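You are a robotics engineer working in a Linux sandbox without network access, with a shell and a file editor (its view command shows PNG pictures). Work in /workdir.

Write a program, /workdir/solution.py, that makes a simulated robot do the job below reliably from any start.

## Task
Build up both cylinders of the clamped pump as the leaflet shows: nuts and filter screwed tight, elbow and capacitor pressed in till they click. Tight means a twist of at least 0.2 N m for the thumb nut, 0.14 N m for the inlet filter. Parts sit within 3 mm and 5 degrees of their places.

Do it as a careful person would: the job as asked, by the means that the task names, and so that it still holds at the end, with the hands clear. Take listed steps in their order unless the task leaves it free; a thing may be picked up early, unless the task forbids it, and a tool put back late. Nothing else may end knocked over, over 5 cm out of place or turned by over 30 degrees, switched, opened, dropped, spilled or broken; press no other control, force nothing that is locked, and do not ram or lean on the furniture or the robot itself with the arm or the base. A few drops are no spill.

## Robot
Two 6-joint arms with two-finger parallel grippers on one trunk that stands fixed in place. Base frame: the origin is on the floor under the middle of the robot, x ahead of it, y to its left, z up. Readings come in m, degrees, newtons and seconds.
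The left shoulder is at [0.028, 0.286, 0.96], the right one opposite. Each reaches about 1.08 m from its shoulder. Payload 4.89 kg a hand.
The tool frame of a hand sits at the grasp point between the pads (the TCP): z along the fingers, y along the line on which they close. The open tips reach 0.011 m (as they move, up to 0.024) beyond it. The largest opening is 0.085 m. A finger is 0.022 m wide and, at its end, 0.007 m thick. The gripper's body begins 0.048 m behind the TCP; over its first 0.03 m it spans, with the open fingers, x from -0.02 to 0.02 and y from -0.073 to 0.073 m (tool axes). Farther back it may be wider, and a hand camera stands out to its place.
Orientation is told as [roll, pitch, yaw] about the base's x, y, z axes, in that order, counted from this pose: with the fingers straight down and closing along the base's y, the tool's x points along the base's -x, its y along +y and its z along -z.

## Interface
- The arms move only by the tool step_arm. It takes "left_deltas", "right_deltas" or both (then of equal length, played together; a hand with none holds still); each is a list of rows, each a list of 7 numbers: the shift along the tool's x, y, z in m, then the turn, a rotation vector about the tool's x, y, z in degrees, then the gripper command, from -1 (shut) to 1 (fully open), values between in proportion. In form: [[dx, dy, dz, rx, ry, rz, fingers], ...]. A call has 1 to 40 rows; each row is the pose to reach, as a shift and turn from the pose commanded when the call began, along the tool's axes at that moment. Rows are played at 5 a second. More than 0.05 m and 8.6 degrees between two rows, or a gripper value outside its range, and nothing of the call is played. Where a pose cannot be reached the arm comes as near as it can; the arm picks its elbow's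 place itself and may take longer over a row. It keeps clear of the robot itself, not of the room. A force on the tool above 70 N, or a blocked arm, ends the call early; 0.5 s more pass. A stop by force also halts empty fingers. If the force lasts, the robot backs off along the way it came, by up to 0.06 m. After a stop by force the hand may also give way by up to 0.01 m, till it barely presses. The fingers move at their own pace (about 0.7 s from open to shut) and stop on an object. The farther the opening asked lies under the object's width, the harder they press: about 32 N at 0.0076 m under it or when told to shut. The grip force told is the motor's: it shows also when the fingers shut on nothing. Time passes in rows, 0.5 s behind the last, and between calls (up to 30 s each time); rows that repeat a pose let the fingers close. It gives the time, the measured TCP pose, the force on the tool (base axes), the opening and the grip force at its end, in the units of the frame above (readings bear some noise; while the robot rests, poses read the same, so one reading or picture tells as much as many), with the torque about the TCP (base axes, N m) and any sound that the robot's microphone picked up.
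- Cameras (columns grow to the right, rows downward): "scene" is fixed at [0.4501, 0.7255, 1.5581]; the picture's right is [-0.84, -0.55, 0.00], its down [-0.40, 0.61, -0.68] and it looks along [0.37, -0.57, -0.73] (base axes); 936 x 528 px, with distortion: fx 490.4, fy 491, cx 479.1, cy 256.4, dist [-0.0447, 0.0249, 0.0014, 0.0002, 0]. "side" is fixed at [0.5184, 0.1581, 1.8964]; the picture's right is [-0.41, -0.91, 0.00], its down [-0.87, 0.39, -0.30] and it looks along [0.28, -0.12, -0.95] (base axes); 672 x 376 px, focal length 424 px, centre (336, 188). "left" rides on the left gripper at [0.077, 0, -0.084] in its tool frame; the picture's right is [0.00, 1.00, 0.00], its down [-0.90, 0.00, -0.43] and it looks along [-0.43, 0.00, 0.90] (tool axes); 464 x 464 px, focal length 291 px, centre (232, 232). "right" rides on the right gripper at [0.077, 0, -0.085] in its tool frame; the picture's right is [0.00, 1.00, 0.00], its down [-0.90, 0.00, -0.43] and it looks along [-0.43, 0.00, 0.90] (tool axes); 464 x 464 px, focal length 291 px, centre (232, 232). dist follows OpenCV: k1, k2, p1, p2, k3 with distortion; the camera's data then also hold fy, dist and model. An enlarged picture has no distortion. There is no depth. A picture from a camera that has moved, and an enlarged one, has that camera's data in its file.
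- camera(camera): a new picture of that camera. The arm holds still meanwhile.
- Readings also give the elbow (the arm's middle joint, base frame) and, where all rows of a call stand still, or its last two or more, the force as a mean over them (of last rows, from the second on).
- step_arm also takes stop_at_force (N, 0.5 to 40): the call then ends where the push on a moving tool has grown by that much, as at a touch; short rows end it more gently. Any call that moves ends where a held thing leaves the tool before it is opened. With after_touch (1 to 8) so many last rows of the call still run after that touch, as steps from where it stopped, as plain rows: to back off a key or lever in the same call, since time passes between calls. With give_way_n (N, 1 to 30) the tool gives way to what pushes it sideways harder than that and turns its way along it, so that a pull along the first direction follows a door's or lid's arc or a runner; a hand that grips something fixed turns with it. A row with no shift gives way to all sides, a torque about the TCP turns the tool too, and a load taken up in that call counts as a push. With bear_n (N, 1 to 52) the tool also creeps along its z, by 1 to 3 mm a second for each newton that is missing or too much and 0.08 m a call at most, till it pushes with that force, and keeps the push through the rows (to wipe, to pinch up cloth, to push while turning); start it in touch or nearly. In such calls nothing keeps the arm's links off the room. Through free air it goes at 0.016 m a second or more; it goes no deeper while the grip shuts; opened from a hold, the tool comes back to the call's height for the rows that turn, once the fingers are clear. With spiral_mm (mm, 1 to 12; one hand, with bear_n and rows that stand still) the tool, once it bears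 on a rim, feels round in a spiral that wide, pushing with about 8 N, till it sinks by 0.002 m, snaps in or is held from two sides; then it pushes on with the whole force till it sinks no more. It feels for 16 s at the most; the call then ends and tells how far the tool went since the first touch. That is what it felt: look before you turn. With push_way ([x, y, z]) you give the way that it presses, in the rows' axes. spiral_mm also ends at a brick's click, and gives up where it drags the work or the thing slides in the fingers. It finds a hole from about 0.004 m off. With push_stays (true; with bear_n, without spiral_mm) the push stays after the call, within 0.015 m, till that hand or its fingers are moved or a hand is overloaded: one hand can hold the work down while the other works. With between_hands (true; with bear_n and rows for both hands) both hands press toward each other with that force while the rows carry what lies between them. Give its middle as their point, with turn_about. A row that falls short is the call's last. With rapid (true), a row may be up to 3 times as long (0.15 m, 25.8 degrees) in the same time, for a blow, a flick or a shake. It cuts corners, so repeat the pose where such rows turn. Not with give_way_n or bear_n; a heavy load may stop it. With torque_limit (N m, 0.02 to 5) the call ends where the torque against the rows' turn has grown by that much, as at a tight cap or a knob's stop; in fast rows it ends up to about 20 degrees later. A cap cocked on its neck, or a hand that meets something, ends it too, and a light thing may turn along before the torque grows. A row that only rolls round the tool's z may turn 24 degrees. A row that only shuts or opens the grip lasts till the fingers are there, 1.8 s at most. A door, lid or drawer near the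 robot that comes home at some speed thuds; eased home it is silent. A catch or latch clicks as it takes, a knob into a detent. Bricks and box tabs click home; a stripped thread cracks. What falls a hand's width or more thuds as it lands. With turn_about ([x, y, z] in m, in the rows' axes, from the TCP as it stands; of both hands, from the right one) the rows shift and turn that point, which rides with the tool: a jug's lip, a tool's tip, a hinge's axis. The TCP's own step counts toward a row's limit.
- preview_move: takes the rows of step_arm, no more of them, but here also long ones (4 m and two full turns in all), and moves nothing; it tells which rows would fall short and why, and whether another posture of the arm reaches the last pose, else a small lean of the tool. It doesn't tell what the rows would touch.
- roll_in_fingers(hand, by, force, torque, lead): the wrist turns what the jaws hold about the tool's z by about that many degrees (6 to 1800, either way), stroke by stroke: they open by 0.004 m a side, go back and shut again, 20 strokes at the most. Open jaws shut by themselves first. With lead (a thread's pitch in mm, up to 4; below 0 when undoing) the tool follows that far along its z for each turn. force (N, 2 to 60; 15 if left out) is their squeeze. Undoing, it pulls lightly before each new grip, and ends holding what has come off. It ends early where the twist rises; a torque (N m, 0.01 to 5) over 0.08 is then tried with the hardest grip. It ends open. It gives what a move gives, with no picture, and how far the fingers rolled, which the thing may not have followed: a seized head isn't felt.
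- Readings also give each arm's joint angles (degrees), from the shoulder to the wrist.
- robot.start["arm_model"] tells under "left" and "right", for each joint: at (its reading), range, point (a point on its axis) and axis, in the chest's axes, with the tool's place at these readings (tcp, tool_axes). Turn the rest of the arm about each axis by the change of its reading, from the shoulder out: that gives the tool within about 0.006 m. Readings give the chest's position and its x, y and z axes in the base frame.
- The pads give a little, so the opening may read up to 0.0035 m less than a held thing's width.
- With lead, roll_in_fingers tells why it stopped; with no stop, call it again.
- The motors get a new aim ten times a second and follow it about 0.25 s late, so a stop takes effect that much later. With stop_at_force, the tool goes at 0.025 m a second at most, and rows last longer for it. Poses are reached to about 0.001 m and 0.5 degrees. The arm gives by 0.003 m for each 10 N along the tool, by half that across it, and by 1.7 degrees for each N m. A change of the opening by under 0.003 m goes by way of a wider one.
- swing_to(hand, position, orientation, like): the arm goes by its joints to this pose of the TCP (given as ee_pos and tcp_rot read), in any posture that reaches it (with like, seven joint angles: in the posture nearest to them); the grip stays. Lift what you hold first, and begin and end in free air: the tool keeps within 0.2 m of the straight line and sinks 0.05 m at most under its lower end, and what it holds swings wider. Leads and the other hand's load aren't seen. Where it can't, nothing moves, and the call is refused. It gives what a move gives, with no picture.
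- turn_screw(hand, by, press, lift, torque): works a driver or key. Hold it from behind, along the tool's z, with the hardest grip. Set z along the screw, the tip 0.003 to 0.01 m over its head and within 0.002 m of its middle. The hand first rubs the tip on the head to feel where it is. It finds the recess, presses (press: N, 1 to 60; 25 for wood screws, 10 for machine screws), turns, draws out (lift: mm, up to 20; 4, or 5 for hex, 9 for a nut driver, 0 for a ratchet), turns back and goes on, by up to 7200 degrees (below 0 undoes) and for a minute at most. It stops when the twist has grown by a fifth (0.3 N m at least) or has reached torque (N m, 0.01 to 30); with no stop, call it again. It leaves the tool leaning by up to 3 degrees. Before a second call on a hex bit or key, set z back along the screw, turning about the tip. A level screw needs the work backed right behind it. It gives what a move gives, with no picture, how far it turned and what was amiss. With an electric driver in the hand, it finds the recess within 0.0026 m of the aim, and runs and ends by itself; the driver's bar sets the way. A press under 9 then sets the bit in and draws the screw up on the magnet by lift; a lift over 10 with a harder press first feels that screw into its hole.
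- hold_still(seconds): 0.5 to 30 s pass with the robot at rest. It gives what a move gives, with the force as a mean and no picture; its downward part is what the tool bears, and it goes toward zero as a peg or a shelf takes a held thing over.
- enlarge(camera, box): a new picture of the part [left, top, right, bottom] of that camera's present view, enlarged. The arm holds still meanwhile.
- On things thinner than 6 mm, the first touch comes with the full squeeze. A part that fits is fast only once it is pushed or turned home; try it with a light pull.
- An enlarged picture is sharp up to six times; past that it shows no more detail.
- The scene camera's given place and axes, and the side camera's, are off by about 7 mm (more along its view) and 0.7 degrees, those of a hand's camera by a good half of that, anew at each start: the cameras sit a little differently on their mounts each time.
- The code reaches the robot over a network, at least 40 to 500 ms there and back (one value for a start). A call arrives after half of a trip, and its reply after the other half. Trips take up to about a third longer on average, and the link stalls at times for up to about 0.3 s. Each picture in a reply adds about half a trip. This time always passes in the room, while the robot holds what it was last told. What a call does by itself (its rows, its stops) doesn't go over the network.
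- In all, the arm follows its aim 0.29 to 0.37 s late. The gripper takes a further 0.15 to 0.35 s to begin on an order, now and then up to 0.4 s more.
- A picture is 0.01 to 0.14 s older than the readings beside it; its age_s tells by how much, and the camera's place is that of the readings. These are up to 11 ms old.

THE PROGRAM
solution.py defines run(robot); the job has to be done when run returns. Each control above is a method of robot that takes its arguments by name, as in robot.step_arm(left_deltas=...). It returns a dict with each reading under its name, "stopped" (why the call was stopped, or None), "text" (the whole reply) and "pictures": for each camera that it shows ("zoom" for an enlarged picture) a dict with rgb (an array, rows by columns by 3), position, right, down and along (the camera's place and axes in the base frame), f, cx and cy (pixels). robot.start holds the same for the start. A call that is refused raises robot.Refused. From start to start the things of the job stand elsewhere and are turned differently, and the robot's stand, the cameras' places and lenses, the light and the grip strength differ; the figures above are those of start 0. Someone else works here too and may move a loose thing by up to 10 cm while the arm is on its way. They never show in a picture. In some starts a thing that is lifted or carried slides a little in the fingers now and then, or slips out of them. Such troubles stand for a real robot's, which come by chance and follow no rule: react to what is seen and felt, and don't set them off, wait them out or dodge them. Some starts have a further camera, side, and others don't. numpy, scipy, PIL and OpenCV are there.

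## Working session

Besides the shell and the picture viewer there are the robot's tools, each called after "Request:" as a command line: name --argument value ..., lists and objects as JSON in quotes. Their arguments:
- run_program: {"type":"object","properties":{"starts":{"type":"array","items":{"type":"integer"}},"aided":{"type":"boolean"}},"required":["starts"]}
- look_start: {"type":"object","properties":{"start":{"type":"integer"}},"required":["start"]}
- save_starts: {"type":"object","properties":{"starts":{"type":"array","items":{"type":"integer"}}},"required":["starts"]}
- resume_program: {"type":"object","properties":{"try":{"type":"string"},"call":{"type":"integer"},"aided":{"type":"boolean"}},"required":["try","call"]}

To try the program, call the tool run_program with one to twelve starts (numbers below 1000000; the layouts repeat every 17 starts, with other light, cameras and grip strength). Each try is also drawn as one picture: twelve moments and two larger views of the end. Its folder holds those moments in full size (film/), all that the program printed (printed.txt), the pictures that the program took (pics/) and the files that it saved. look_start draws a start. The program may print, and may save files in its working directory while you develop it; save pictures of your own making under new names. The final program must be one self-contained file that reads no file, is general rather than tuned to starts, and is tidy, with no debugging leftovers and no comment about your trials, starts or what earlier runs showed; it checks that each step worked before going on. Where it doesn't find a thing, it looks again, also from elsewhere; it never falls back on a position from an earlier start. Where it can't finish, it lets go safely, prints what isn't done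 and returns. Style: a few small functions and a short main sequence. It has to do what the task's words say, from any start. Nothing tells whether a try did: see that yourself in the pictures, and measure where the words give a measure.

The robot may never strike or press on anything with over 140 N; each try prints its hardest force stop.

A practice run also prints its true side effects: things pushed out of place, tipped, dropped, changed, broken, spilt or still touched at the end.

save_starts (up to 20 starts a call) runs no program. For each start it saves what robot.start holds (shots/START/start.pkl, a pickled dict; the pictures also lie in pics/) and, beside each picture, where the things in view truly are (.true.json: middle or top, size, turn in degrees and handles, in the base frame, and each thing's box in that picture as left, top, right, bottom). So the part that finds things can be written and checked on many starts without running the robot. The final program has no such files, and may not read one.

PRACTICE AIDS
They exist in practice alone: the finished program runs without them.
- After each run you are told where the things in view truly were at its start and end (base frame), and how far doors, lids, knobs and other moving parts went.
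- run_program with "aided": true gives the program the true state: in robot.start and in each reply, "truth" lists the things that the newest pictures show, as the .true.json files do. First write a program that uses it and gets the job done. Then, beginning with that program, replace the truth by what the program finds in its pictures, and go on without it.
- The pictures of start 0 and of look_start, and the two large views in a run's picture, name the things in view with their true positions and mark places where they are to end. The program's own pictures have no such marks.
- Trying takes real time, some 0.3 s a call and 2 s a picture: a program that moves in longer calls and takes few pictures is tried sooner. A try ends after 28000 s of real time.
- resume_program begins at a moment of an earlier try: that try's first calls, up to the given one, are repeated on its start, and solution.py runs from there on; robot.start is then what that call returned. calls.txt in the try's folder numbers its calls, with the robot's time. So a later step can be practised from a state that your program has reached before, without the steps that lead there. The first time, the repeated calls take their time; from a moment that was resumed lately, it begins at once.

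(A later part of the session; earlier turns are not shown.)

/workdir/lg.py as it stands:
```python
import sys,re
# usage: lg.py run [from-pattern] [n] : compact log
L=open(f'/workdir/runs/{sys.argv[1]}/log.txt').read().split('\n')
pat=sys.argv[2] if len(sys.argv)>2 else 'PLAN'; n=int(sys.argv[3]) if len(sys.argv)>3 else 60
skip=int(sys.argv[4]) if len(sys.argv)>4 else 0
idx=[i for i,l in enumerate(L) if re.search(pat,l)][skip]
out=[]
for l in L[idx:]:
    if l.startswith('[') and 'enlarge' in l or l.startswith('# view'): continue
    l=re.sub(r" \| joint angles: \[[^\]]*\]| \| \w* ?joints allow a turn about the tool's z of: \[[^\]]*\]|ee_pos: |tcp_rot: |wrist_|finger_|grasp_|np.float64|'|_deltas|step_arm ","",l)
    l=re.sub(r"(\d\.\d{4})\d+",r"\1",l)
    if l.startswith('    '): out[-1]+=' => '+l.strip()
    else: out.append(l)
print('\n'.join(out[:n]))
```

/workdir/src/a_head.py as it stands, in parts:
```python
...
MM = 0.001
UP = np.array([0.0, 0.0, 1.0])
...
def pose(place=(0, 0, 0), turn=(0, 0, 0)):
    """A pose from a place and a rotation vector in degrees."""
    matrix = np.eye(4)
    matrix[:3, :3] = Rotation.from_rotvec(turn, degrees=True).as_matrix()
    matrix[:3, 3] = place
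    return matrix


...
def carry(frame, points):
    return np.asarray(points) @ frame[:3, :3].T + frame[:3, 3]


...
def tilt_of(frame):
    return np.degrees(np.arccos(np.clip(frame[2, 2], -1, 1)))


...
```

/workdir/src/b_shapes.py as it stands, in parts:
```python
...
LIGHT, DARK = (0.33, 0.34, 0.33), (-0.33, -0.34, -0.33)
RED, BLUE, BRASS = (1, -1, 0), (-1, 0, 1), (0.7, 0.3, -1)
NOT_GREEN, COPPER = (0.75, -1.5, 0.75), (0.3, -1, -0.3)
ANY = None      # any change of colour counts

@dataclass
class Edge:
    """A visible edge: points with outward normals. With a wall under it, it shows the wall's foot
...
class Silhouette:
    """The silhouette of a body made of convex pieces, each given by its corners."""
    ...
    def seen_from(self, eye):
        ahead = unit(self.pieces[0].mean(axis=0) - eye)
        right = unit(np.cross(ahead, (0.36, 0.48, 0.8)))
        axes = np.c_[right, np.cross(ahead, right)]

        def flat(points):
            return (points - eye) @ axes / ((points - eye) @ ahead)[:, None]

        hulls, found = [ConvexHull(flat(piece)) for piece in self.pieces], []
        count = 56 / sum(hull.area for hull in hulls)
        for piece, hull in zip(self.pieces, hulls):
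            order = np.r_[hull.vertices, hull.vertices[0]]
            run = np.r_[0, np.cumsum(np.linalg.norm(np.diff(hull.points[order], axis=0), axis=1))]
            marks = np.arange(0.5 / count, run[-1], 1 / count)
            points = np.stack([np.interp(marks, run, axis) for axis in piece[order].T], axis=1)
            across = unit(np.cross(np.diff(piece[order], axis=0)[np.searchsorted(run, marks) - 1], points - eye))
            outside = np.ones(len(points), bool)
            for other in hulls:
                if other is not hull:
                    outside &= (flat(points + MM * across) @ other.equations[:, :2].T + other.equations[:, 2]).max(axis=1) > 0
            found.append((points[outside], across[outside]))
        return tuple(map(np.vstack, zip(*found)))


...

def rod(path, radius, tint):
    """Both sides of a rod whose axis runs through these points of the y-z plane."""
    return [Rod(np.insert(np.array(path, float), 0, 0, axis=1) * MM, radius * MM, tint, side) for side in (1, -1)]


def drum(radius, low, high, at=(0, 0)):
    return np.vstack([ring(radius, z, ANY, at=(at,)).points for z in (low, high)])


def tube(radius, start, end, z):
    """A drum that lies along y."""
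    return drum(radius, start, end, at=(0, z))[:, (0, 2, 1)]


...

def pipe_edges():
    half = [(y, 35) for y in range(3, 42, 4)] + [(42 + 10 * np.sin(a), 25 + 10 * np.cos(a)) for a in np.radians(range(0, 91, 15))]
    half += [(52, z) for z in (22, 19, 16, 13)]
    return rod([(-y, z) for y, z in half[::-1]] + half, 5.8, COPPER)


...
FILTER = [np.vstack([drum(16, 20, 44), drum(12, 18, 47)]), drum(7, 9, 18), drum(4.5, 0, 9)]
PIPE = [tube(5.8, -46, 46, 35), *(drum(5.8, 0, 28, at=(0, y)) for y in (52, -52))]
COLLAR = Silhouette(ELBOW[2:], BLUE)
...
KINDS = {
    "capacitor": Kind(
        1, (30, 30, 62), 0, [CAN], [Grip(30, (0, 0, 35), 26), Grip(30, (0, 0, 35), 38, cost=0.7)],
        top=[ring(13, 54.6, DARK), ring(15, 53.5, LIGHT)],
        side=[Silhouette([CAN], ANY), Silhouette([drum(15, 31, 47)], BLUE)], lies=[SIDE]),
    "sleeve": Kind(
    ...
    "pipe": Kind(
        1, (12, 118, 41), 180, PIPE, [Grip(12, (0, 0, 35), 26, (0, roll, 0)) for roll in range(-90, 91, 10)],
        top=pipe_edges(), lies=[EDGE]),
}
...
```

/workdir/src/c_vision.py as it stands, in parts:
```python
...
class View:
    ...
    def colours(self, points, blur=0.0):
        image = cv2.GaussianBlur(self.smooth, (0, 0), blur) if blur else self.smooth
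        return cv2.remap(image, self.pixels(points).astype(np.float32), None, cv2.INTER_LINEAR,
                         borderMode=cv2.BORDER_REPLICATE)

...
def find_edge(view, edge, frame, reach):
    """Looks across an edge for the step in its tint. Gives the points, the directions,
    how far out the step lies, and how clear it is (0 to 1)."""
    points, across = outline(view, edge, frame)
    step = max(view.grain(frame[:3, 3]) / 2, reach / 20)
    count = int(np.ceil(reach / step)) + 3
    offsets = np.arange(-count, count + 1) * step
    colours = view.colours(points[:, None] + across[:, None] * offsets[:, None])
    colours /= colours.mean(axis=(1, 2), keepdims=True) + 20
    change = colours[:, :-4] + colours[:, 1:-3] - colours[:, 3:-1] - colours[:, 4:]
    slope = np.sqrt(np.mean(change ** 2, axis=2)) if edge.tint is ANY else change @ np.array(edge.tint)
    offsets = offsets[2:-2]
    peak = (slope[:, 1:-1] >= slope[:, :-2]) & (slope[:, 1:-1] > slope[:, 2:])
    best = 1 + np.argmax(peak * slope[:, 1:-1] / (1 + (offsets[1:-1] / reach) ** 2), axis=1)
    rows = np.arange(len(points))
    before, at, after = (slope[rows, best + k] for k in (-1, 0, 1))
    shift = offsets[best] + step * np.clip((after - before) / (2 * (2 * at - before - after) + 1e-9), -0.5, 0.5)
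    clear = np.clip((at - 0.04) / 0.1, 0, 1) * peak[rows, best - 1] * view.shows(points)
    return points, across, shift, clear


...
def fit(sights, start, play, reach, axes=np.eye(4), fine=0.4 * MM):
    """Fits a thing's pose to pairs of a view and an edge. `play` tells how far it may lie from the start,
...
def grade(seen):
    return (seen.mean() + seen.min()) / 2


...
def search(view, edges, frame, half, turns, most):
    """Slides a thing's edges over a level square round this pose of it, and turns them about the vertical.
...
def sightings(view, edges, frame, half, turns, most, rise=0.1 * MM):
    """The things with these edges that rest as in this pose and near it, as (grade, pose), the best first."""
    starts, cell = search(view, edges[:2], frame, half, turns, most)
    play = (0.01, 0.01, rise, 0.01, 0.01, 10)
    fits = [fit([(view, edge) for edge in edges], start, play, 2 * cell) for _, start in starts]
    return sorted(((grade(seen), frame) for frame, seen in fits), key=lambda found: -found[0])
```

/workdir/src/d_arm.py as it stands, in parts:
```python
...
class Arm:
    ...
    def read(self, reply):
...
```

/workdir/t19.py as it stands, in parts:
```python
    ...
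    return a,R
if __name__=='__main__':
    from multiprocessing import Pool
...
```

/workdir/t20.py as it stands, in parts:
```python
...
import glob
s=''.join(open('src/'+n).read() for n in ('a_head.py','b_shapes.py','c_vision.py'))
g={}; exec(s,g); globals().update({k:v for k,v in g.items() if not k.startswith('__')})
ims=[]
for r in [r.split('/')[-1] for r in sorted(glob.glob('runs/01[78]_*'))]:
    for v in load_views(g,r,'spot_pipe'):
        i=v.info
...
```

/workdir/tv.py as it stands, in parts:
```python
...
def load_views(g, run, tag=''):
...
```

View /workdir/tmp/v.png

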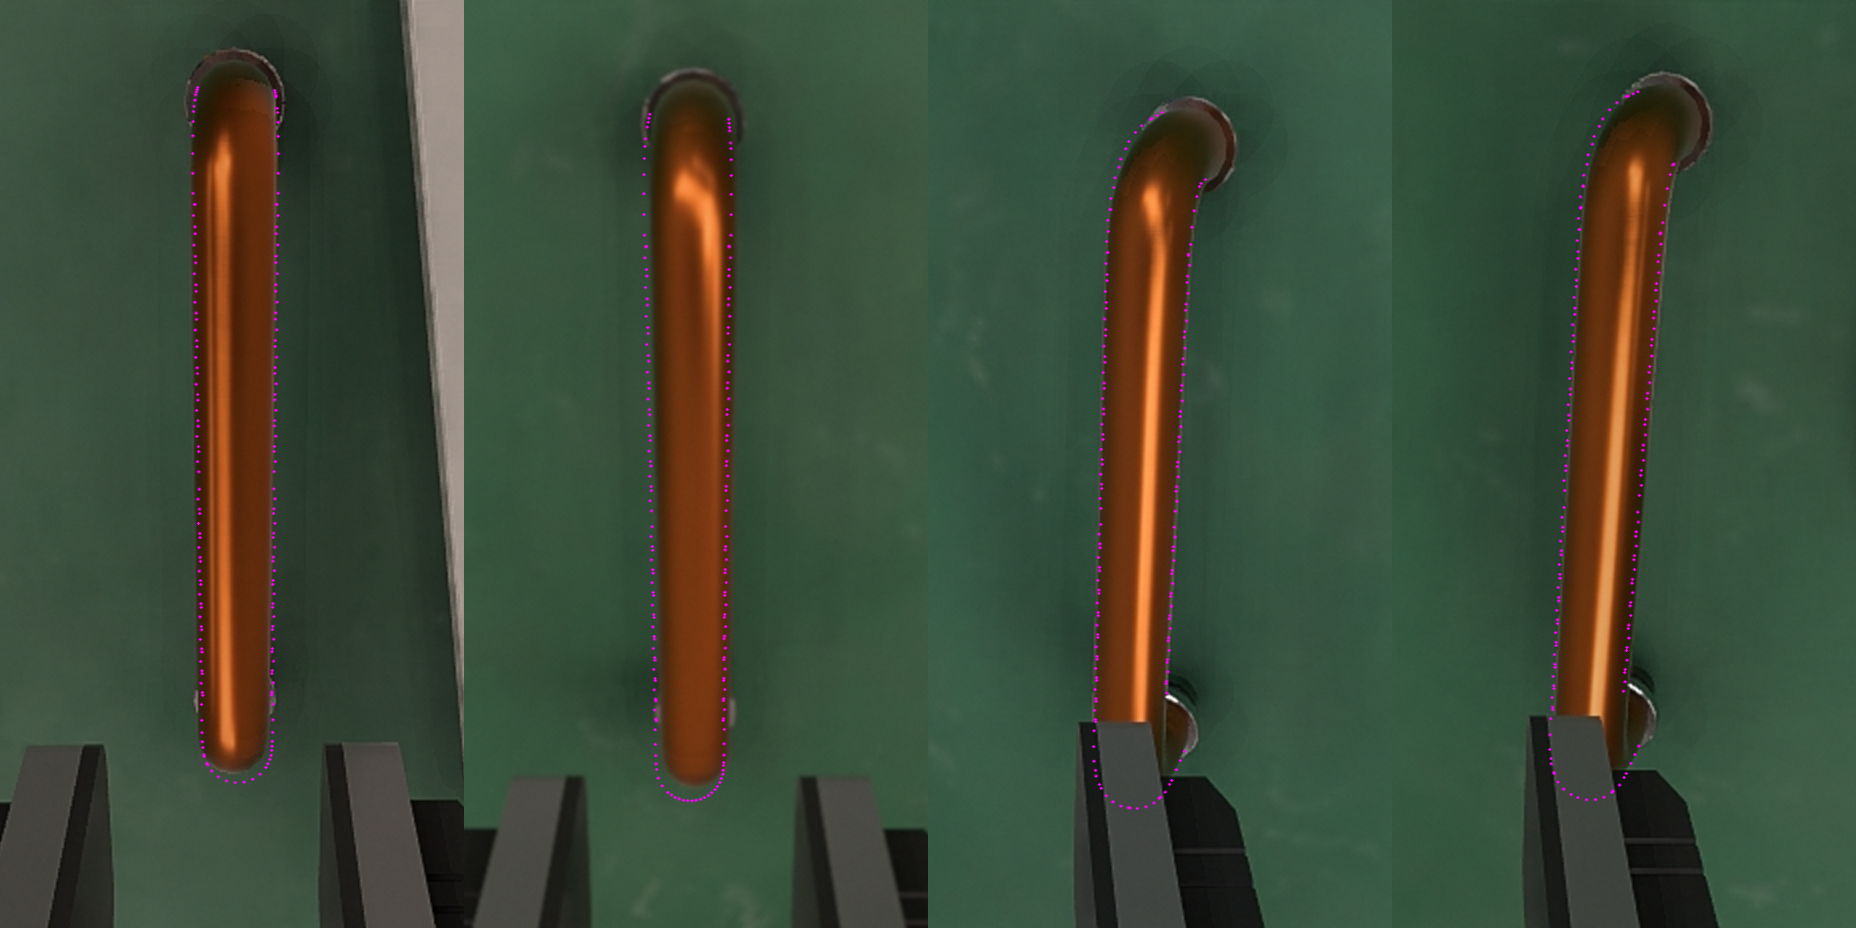

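```bash
cd /workdir && python - <<'E'
s=open('src/b_shapes.py').read()
a=s.index('@dataclass\nclass Rod:'); b=s.index('@dataclass\nclass Silhouette:')
s=s[:a]+s[b:]
a=s.index('def rod(path'); b=s.index('def drum(')
s=s[:a]+s[b:]
a=s.index('def pipe_edges'); b=s.index('@dataclass\nclass Grip:')
s=s[:a]+'''def pipe_pieces():
    hoops = [carry(pose(np.array([0, 37.5, 20.25]) * MM, (-bend, 0, 0)), tube(5.75, 0, 0, 14)) for bend in (0, 30, 60, 90)]
    leg = [drum(*sizes, at=(0, 51.5)) for sizes in ((5.75, 14, 20.25), (7.3, 10, 14), (5, 0, 10))]
    end = [np.vstack(pair) for pair in zip(hoops, hoops[1:])] + leg
    return [tube(5.75, -37.5, 37.5, 34.25)] + end + [piece * (1, -1, 1) for piece in end]


'''+s[b:]
s=s.replace("PIPE = [tube(5.8, -46, 46, 35), *(drum(5.8, 0, 28, at=(0, y)) for y in (52, -52))]","PIPE = pipe_pieces()")
s=s.replace("top=pipe_edges(),","top=[Silhouette(PIPE, COPPER)],").replace("(0, 0, 35), 26, (0, roll, 0)","(0, 0, 34.25), 25.5, (0, roll, 0)").replace("(12, 118, 41)","(12, 118, 40)")
s=s.replace("count = 56 / sum(hull.area for hull in hulls)","count = (40 + 16 * len(hulls)) / sum(hull.area for hull in hulls)")
open('src/b_shapes.py','w').write(s)
E
cat > t21.py <<'E'
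from tv import *
import glob
src=''.join(open('src/'+n).read() for n in ('a_head.py','b_shapes.py','c_vision.py'))
def variant(chroma,copper):
    s=src
    if chroma: s=s.replace("colours /= colours.mean(axis=(1, 2), keepdims=True) + 20","colours /= colours.mean(axis=2, keepdims=True) + %d"%chroma)
    s=s.replace("(0.3, -1, -0.3)",copper)
    g={}; exec(s,g); return g
np.set_printoptions(suppress=True,linewidth=200,precision=1)
runs=[r.split('/')[-1] for r in sorted(glob.glob('runs/01[78]_*'))]
def one(a):
    g=variant(*a); globals().update({k:v for k,v in g.items() if not k.startswith('__')})
    out=[]; E=KINDS['pipe'].top; t0=time.time()
    def truth(v):
        T=v.info.get('truth') or []; T=T.get('things',[]) if isinstance(T,dict) else T
        return [t for t in T if 'pipe' in t['name']][0]
    def rep(tag,m,f,v): out.append('%s %.2f %s'%(tag,m,(np.array([0,0,20])-carry(np.linalg.inv(f),truth(v)['centre'])*1e3)))
    for r in runs:
        for v in load_views(g,r,'spot_pipe'):
            m,f=sightings(v,E,v.info['frame'],0.075,0,2,rise=0.3*MM)[0]; rep('spot',m,f,v)
        for v in load_views(g,r,'hand_pipe'):
            f,seen=fit([(v,e) for e in E],v.info['frame'],(3*MM,0.5*MM,3*MM,0.3,3,0.3),3*MM,v.info['tool']); rep('hand',grade(seen),f,v)
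        for A,B in zip(load_views(g,r,'drop0_pipe'),load_views(g,r,'drop1_pipe')):
            c=[]
            fr=pose(A.info['spot']+UP*0.006,(0,90,0))
            st,cell=search(A,E,fr,0.14,360,3)
            for sc,s in st:
                f,seen=fit([(v,e) for v in (A,B) for e in E],s,(0.01,0.01,0.01,10,10,10),2*cell); c.append((grade(seen),f,seen))
            m,f,seen=max(c,key=lambda o:o[0]); rep('lying t%.0f/%d'%(tilt_of(f),truth(A)['tilt']),m,f,A)
    return a,sorted(out),time.time()-t0
if __name__=='__main__':
    from multiprocessing import Pool
    with Pool(2) as p:
        for a,R,t in p.imap(one,[(0,"(0.3, -1, -0.3)"),(0,"(1, -1, 0)"),(0,"(0.75,-1.5,0.75)"),(30,"(1, -1, 0)"),(30,"(0.75,-1.5,0.75)"),(30,"(1, -1.3, 0.3)")]):
            print(a,t); print('   '+'; '.join(R))
E
OMP_NUM_THREADS=1 python t21.py
```

```text
(0, '(0.3, -1, -0.3)') 7.164725303649902
   hand 0.55 [-0.5 -1.2 -2.9]; hand 0.60 [ 0.4 -3.4 -0.8]; hand 0.63 [ 0.1  0.1 -1.1]; hand 0.65 [ 0.6 -0.2  0.4]; hand 0.69 [-0.3 -1.9  0.4]; hand 0.74 [-0.3  1.  -2.1]; hand 0.82 [ 0.9  0.6 -0.1]; lying t85/94 0.37 [  2.1 -49.   47.3]; lying t86/94 0.64 [ 1.8 -3.6 -0.7]; lying t90/125 0.64 [ 8.   1.2 -2.2]; spot 0.66 [0.2 0.7 0.2]; spot 0.72 [-0.4 -0.4  0.2]; spot 0.78 [0.4 1.6 0.2]; spot 0.89 [-0.8  0.5 -0.8]; spot 0.92 [0.5 0.6 0.2]
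(0, '(1, -1, 0)') 8.119612216949463
   hand 0.54 [-0.7 -3.8 -2.9]; hand 0.57 [-0.3 -0.3  0.1]; hand 0.59 [ 0.4 -0.2  0.8]; hand 0.73 [ 0.3 -2.2  0.9]; hand 0.75 [-0.4 -2.4  1.4]; hand 0.77 [-0.3  0.4 -1.4]; hand 0.79 [0.8 0.  1. ]; lying t89/125 0.42 [ 1.1 -1.2 -3.2]; lying t90/94 0.71 [0.6 0.  0.4]; lying t95/94 0.76 [-0.7  0.1 -0.3]; spot 0.74 [-0.4 -0.7  0.2]; spot 0.75 [0.2 0.6 0.2]; spot 0.79 [0.4 2.2 0.3]; spot 0.82 [-0.9  0.7 -0.8]; spot 0.88 [0.4 0.3 0.4]
(0, '(0.75,-1.5,0.75)') 8.447316646575928
   hand 0.57 [-0.4 -0.4  0.4]; hand 0.57 [-0.6 -3.9 -1.6]; hand 0.59 [ 0.2 -0.4  1.2]; hand 0.66 [ 0.3 -2.1  1.1]; hand 0.71 [-0.4 -2.9  1.8]; hand 0.73 [-0.2  0.2 -1.1]; hand 0.78 [ 0.8 -0.1  1.4]; lying t91/94 0.70 [ 0.4 -0.1  0.4]; lying t92/125 0.58 [ 7.5  1.8 -2.3]; lying t94/94 0.69 [-0.7  0.2 -0.5]; spot 0.76 [0.2 0.6 0.3]; spot 0.77 [-0.4 -0.6  0.2]; spot 0.78 [0.3 1.9 0.3]; spot 0.79 [-0.9  0.8 -0.7]; spot 0.84 [0.4 0.5 0.4]
(30, '(1, -1, 0)') 9.844407081604004
   hand 0.57 [-0.1  0.2 -0.3]; hand 0.59 [-0.8 -2.4 -5.3]; hand 0.61 [0.6 0.1 0.3]; hand 0.69 [-0.3 -1.4  1.2]; hand 0.79 [-0.2  0.7 -1.7]; hand 0.81 [ 0.4  0.3 -1.8]; hand 0.81 [0.8 0.4 0.3]; lying t90/94 0.76 [ 0.7 -0.2  0.2]; lying t93/125 0.57 [ 7.6  1.3 -2.3]; lying t95/94 0.77 [-0.5 -0.  -0.2]; spot 0.69 [-0.4 -0.5  0.1]; spot 0.75 [0.2 0.7 0.2]; spot 0.79 [0.3 1.8 0.2]; spot 0.86 [-0.9  0.1 -0.7]; spot 0.91 [0.3 0.3 0.3]
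(30, '(0.75,-1.5,0.75)') 10.02880072593689
   hand 0.51 [-0.6 -4.  -3.5]; hand 0.52 [-0.1  0.4 -0.1]; hand 0.57 [0.4 0.1 0.8]; hand 0.68 [-0.3 -2.3  1.6]; hand 0.71 [ 0.8 -0.1  1.2]; hand 0.73 [ 0.3 -0.7 -0.8]; hand 0.76 [-0.2  0.2 -1.4]; lying t91/125 0.56 [ 7.8  1.5 -2.8]; lying t92/94 0.69 [ 0.1 -0.1  0. ]; lying t92/94 0.70 [-0.6 -0.2 -0.4]; spot 0.68 [0.3 0.5 0.3]; spot 0.70 [0.3 1.1 0.2]; spot 0.73 [-0.2 -0.6  0.2]; spot 0.83 [0.3 0.1 0.4]; spot 0.84 [-0.9  0.4 -0.7]
(30, '(1, -1.3, 0.3)') 9.332137107849121
   hand 0.57 [-0.1  0.2 -0.2]; hand 0.60 [-0.7 -2.7 -5.1]; hand 0.60 [0.6 0.1 0.4]; hand 0.68 [-0.3 -1.7  1.3]; hand 0.77 [-0.2  0.3 -1.4]; hand 0.79 [0.8 0.1 0.6]; hand 0.84 [ 0.4  0.3 -1.7]; lying t91/94 0.74 [ 0.6 -0.3  0.1]; lying t93/125 0.57 [ 7.6  1.4 -2.4]; lying t94/94 0.75 [-0.5 -0.1 -0.2]; spot 0.69 [-0.4 -0.5  0.2]; spot 0.75 [0.2 0.6 0.2]; spot 0.76 [0.3 1.8 0.2]; spot 0.86 [-0.9  0.2 -0.7]; spot 0.88 [0.3 0.1 0.3]
```

```bash
cd /workdir && grep -h -m1 "^# calibrate" runs/0{08,09,10,17,18}*/log.txt | cut -c1-200 | awk -F'[' '{print $2}' | awk -F, '{printf "%s %s %s %s | ", $7,$8,$9,$10} END {print ""}'; grep -h -A1 "roll_in" runs/017_start5/log.txt | cut -c1-420 | sed 's/joint angles[^|]*|//' | head -12; python lg.py 017_start0 'PLAN outlet' 22 | cut -c1-300
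```

```text
 -1.7518  -1.6492  -1.0207  0.4024] |  -5.1723  0.775  -0.9887  0.6671] |  -6.2384  1.6884  -0.263  0.2118] |  4.5376  -3.8807  -1.7704  0.6421] |  -4.6188  -1.7856  -0.8303  1.3547] |  5.5277  2.3928  0.7229  -0.1522] |  -5.7236  0.775  3.4113  0.5416] |  -1.9516  4.6554  2.0083  0.7751] |  1.8071  3.1964  0.9462  -0.5945] |  3.842  4.0311  3.7778  0.811] |  3.8495  6.2116  0.8097  0.876] |  -3.2036  -4.0418  2.8005  1.1316] |  5.7367  -1.9785  1.8719  -0.0639] |  0.6584  -3.6768  0.574  -0.1705] |  1.646  1.1018  2.6102  0.0781] |  0.867  -2.8217  -0.7831  -0.2261] |  -4.5986  -1.8914  -1.4946  -0.0198] |  5.8522  2.6869  -0.6587  -0.0593] |  -1.6083  -0.8838  -0.4106  -0.1048] |  2.7078  3.0548  -3.848  0.2603] |  -3.3204  -1.6061  -0.6439  -0.4109] |  -4.8913  0.5769  -1.6109  0.475] |  -6.1203  1.4496  0.042  0.0591] |  4.411  -3.0539  -1.7577  0.2635] | 
[397] roll_in_fingers {'hand': 'right', 'by': 1800, 'lead': 1, 'torque': 0.27999999999999997}
    clock: 762.2 | ee_pos: [0.8244, -0.0348, 0.9421] | tcp_rot: [-0.4, -0.3, -135.8] | wrist_force: [0.8, -0.4, -0.6] | mean force: [0.18, 0.06, -0.08] | torque: [0.01, -0.01, -0.01] | finger_gap: 0.0376 | grasp_force: 0.2 |  fingers rolled: 1050.0 | strokes: 7
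--
[398] roll_in_fingers {'hand': 'right', 'by': 1800, 'lead': 1, 'torque': 0.27999999999999997}
    clock: 827.6 | ee_pos: [0.8239, -0.0347, 0.941] | tcp_rot: [-0.3, -0.6, -135.6] | wrist_force: [-0.3, 0.4, -0.5] | mean force: [0.01, 0.03, -0.06] | torque: [0.01, 0.01, 0.03] | finger_gap: 0.0376 | grasp_force: 0.1 |  fingers rolled: 900.0 | strokes: 6
--
[399] roll_in_fingers {'hand': 'right', 'by': 1800, 'lead': 1, 'torque': 0.27999999999999997}
    clock: 863.7 | ee_pos: [0.8246, -0.0345, 0.9409] | tcp_rot: [-0.3, 0.6, 14.7] | wrist_force: [0.5, -1.2, 0.9] | mean force: [0.04, 0.19, -0.1] | torque: [-0.01, 0.0, 0.02] | finger_gap: 0.0376 | grasp_force: 0.0 |  fingers rolled: 254.0 | strokes: 4 | stopped: the twist at the wrist rose to the torque asked for
--
[427] roll_in_fingers {'hand': 'right', 'by': 1800, 'lead': 1, 'torque': 0.27999999999999997}
    clock: 965.8 | ee_pos: [0.7564, -0.0348, 0.9426] | tcp_rot: [-0.2, -0.9, -134.6] | wrist_force: [-0.1, 0.2, 0.0] | mean force: [0.21, 0.07, 0.11] | torque: [0.01, 0.03, 0.0] | finger_gap: 0.0375 | grasp_force: 0.0 |  fingers rolled: 1050.0 | strokes: 7
--
# PLAN outlet head right 0.8 seat lean [0.0, -0.0, 0.0] [0.76, -0.449, 0.719] 695.8
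[340] {left: 16 rows, last [0.309, 0.5552, -0.0961, 0.1947, -0.0539, 0.0384, 0.5059]} => clock: 740.3 | [0.4824, 0.6202, 1.1001] | [-0.1, -0.2, 0.0] | force: [0.3, 0.3, 0.3] | torque: [0.0, -0.03, 0.02] | gap: 0.0647 | force: 0.1
[341] {right: 19 rows, last [-0.2804, 0.1705, 0.2662, 0.0, -0.0, -111.8276, 0.5059]} => clock: 745.1 | [0.7589, -0.4535, 0.8327] | [0.5, 0.2, 111.2] | force: [0.2, 1.2, -0.2] | torque: [0.0, -0.01, 0.0] | gap: 0.0651 | force: 0.0
# find outlet head ((0.7), [-0.4, -0.1, -0.1], (0.3)) ((0.09), [18.2, -7.5, -0.0], (91.2))
[343] {right: 6 rows, last [-0.0009, -0.0006, 0.0588, 0.2507, -0.0979, -0.6395, 0.5059]} => clock: 748.2 | [0.7599, -0.4515, 0.7731] | [0.0, 0.1, 111.7] | force: [0.0, -0.2, -1.2] | torque: [-0.01, 0.0, 0.0] | gap: 0.0651 | force: 0.1
[344] {right: 1 rows, last [-0.0017, -0.0009, -0.0017, 0.0, -0.0, -0.0, 0.5059]} => clock: 749.4 | [0.7604, -0.4501, 0.7743] | [0.0, 0.1, 111.7] | force: [0.2, 0.7, -0.4] | torque: [0.0, 0.0, -0.01] | gap: 0.0651 | force: 0.0
[345] {right: 11 rows, last [-0.0006, 0.0001, 0.0305, 0.0, -0.0, -0.0, 0.5059], stop_at_force: 5} => clock: 752.6 | [0.7612, -0.4493, 0.7425] | [0.0, 0.1, 111.7] | force: [-0.3, 0.0, 0.1] | torque: [-0.01, 0.0, 0.01] | gap: 0.0651 | force: 0.1
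[346] {right: 1 rows, last [-0.0, -0.0, -0.0, -0.0, -0.0, 0.0, 0.5059]} => clock: 753.8 | [0.7611, -0.4492, 0.7425] | [0.0, 0.1, 111.7] | force: [0.0, -0.5, 0.8] | mean force: [-0.01, 0.14, 0.0] | torque: [-0.02, 0.01, 0.03] | gap: 0.0651 | force: 0.0
[347] {right: 1 rows, last [-0.0, 0.0011, -0.0013, 0.0, -0.0, -0.0, 0.5059]} => clock: 755.0 | [0.76, -0.45, 0.744] | [0.0, 0.1, 111.7] | force: [0.3, 0.7, 1.2] | torque: [0.01, 0.0, -0.02] | gap: 0.0651 | force: 0.0
[348] {right: 1 rows, last [0.0, 0.0, -0.0, 0.0, -0.0, 0.0, -1.0]} => clock: 757.1 | [0.7602, -0.4499, 0.7441] | [-0.1, 0.1, 111.9] | force: [0.2, 0.4, 0.0] | mean force: [0.02, 0.18, 0.04] | torque: [0.05, -0.04, -0.01] | gap: 0.056 | force: 31.7
[349] {right: 3 rows, last [-0.0004, -0.0003, -0.0198, 0.0, -0.0, -0.0, -1.0]} => clock: 759.4 | [0.7604, -0.4487, 0.7664] | [0.1, 0.2, 111.9] | force: [1.7, 2.6, 5.3] | torque: [0.05, -0.05, -0.01] | gap: 0.0188 | force: 31.7
# in hand outlet head [0.02, 0.08, 0.19, 0.09] [-0.2, 0.1, 0.7, 0.0, -0.0, -0.0]
[351] {right: 2 rows, last [0.0, 0.0, -0.07, -0.0, -0.0, 0.0, -1.0]} => clock: 761.4 | [0.76, -0.4507, 0.8331] | [0.3, 0.2, 111.9] | force: [0.0, 0.5, -2.2] | torque: [0.04, 0.0, -0.02] | gap: 0.0188 | force: 32.4
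[352] {right: 21 rows, last [-0.3451, -0.1714, -0.1557, 0.0307, -0.1825, 111.9929, -1.0]} => clock: 766.6 | [0.7892, -0.0637, 0.9907] | [0.0, -0.1, 0.3] | force: [-0.3, -0.6, -2.7] | torque: [-0.03, -0.05, -0.04] | gap: 0.0188 | force: 32.0
[353] {right: 1 rows, last [-0.0001, -0.0004, 0.0318, 0.0177, 0.0469, 0.1334, -1.0]} => clock: 767.8 | [0.79, -0.0646, 0.9636] | [-0.1, -0.1, -0.2] | force: [-2.0, -0.5, 6.7] | torque: [-0.05, 0.07, 0.01] | gap: 0.0188 | force: 32.0
# not arrived [-0.0002, 0.0007, -0.0066, 0.0652, -0.0934, 0.2334]
[354] {right: 1 rows, last [0.0002, -0.0007, 0.0066, -0.0652, 0.0934, -0.2334, -1.0]} => clock: 769.0 | [0.7899, -0.0647, 0.9636] | [0.0, -0.2, -0.2] | force: [-3.1, -1.0, 19.0] | torque: [-0.06, 0.2, -0.01] | gap: 0.0188 | force: 32.2
# not arrived [-0.0001, 0.0006, -0.0066, -0.0346, -0.1936, 0.2333]
# TROUBLE the right arm did not arrive (None)
[355] camera {camera: scene} => taken
[356] {right: 1 rows, last [-0.0, 0.0, -0.0, -0.0, -0.0, 0.0, 0.5059]} => clock: 772.6 | [0.7902, -0.0646, 0.9638] | [-0.2, -0.1, -0.2] | force: [-0.3, 1.1, -0.9] | mean force: [-0.21, -0.08, -0.23] | torque: [-0.01, 0.03, 0.0] | gap: 0.0642 | force: 0.1
[357] {right: 3 rows, last [-0.0001, 0.0, -0.02, -0.0, 0.0, 0.0, 0.5059]} => clock: 774.2 | [0.7891, -0.0654, 0.9706] | [-0.2, -0.1, -0.2] | force: [-0.4, 1.0, 0.2] | torque: [-0.02, 0.0, 0.01] | gap: 0.0642 | force: 0.0grep: runs/008*/log.txt: No such file or directory
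```

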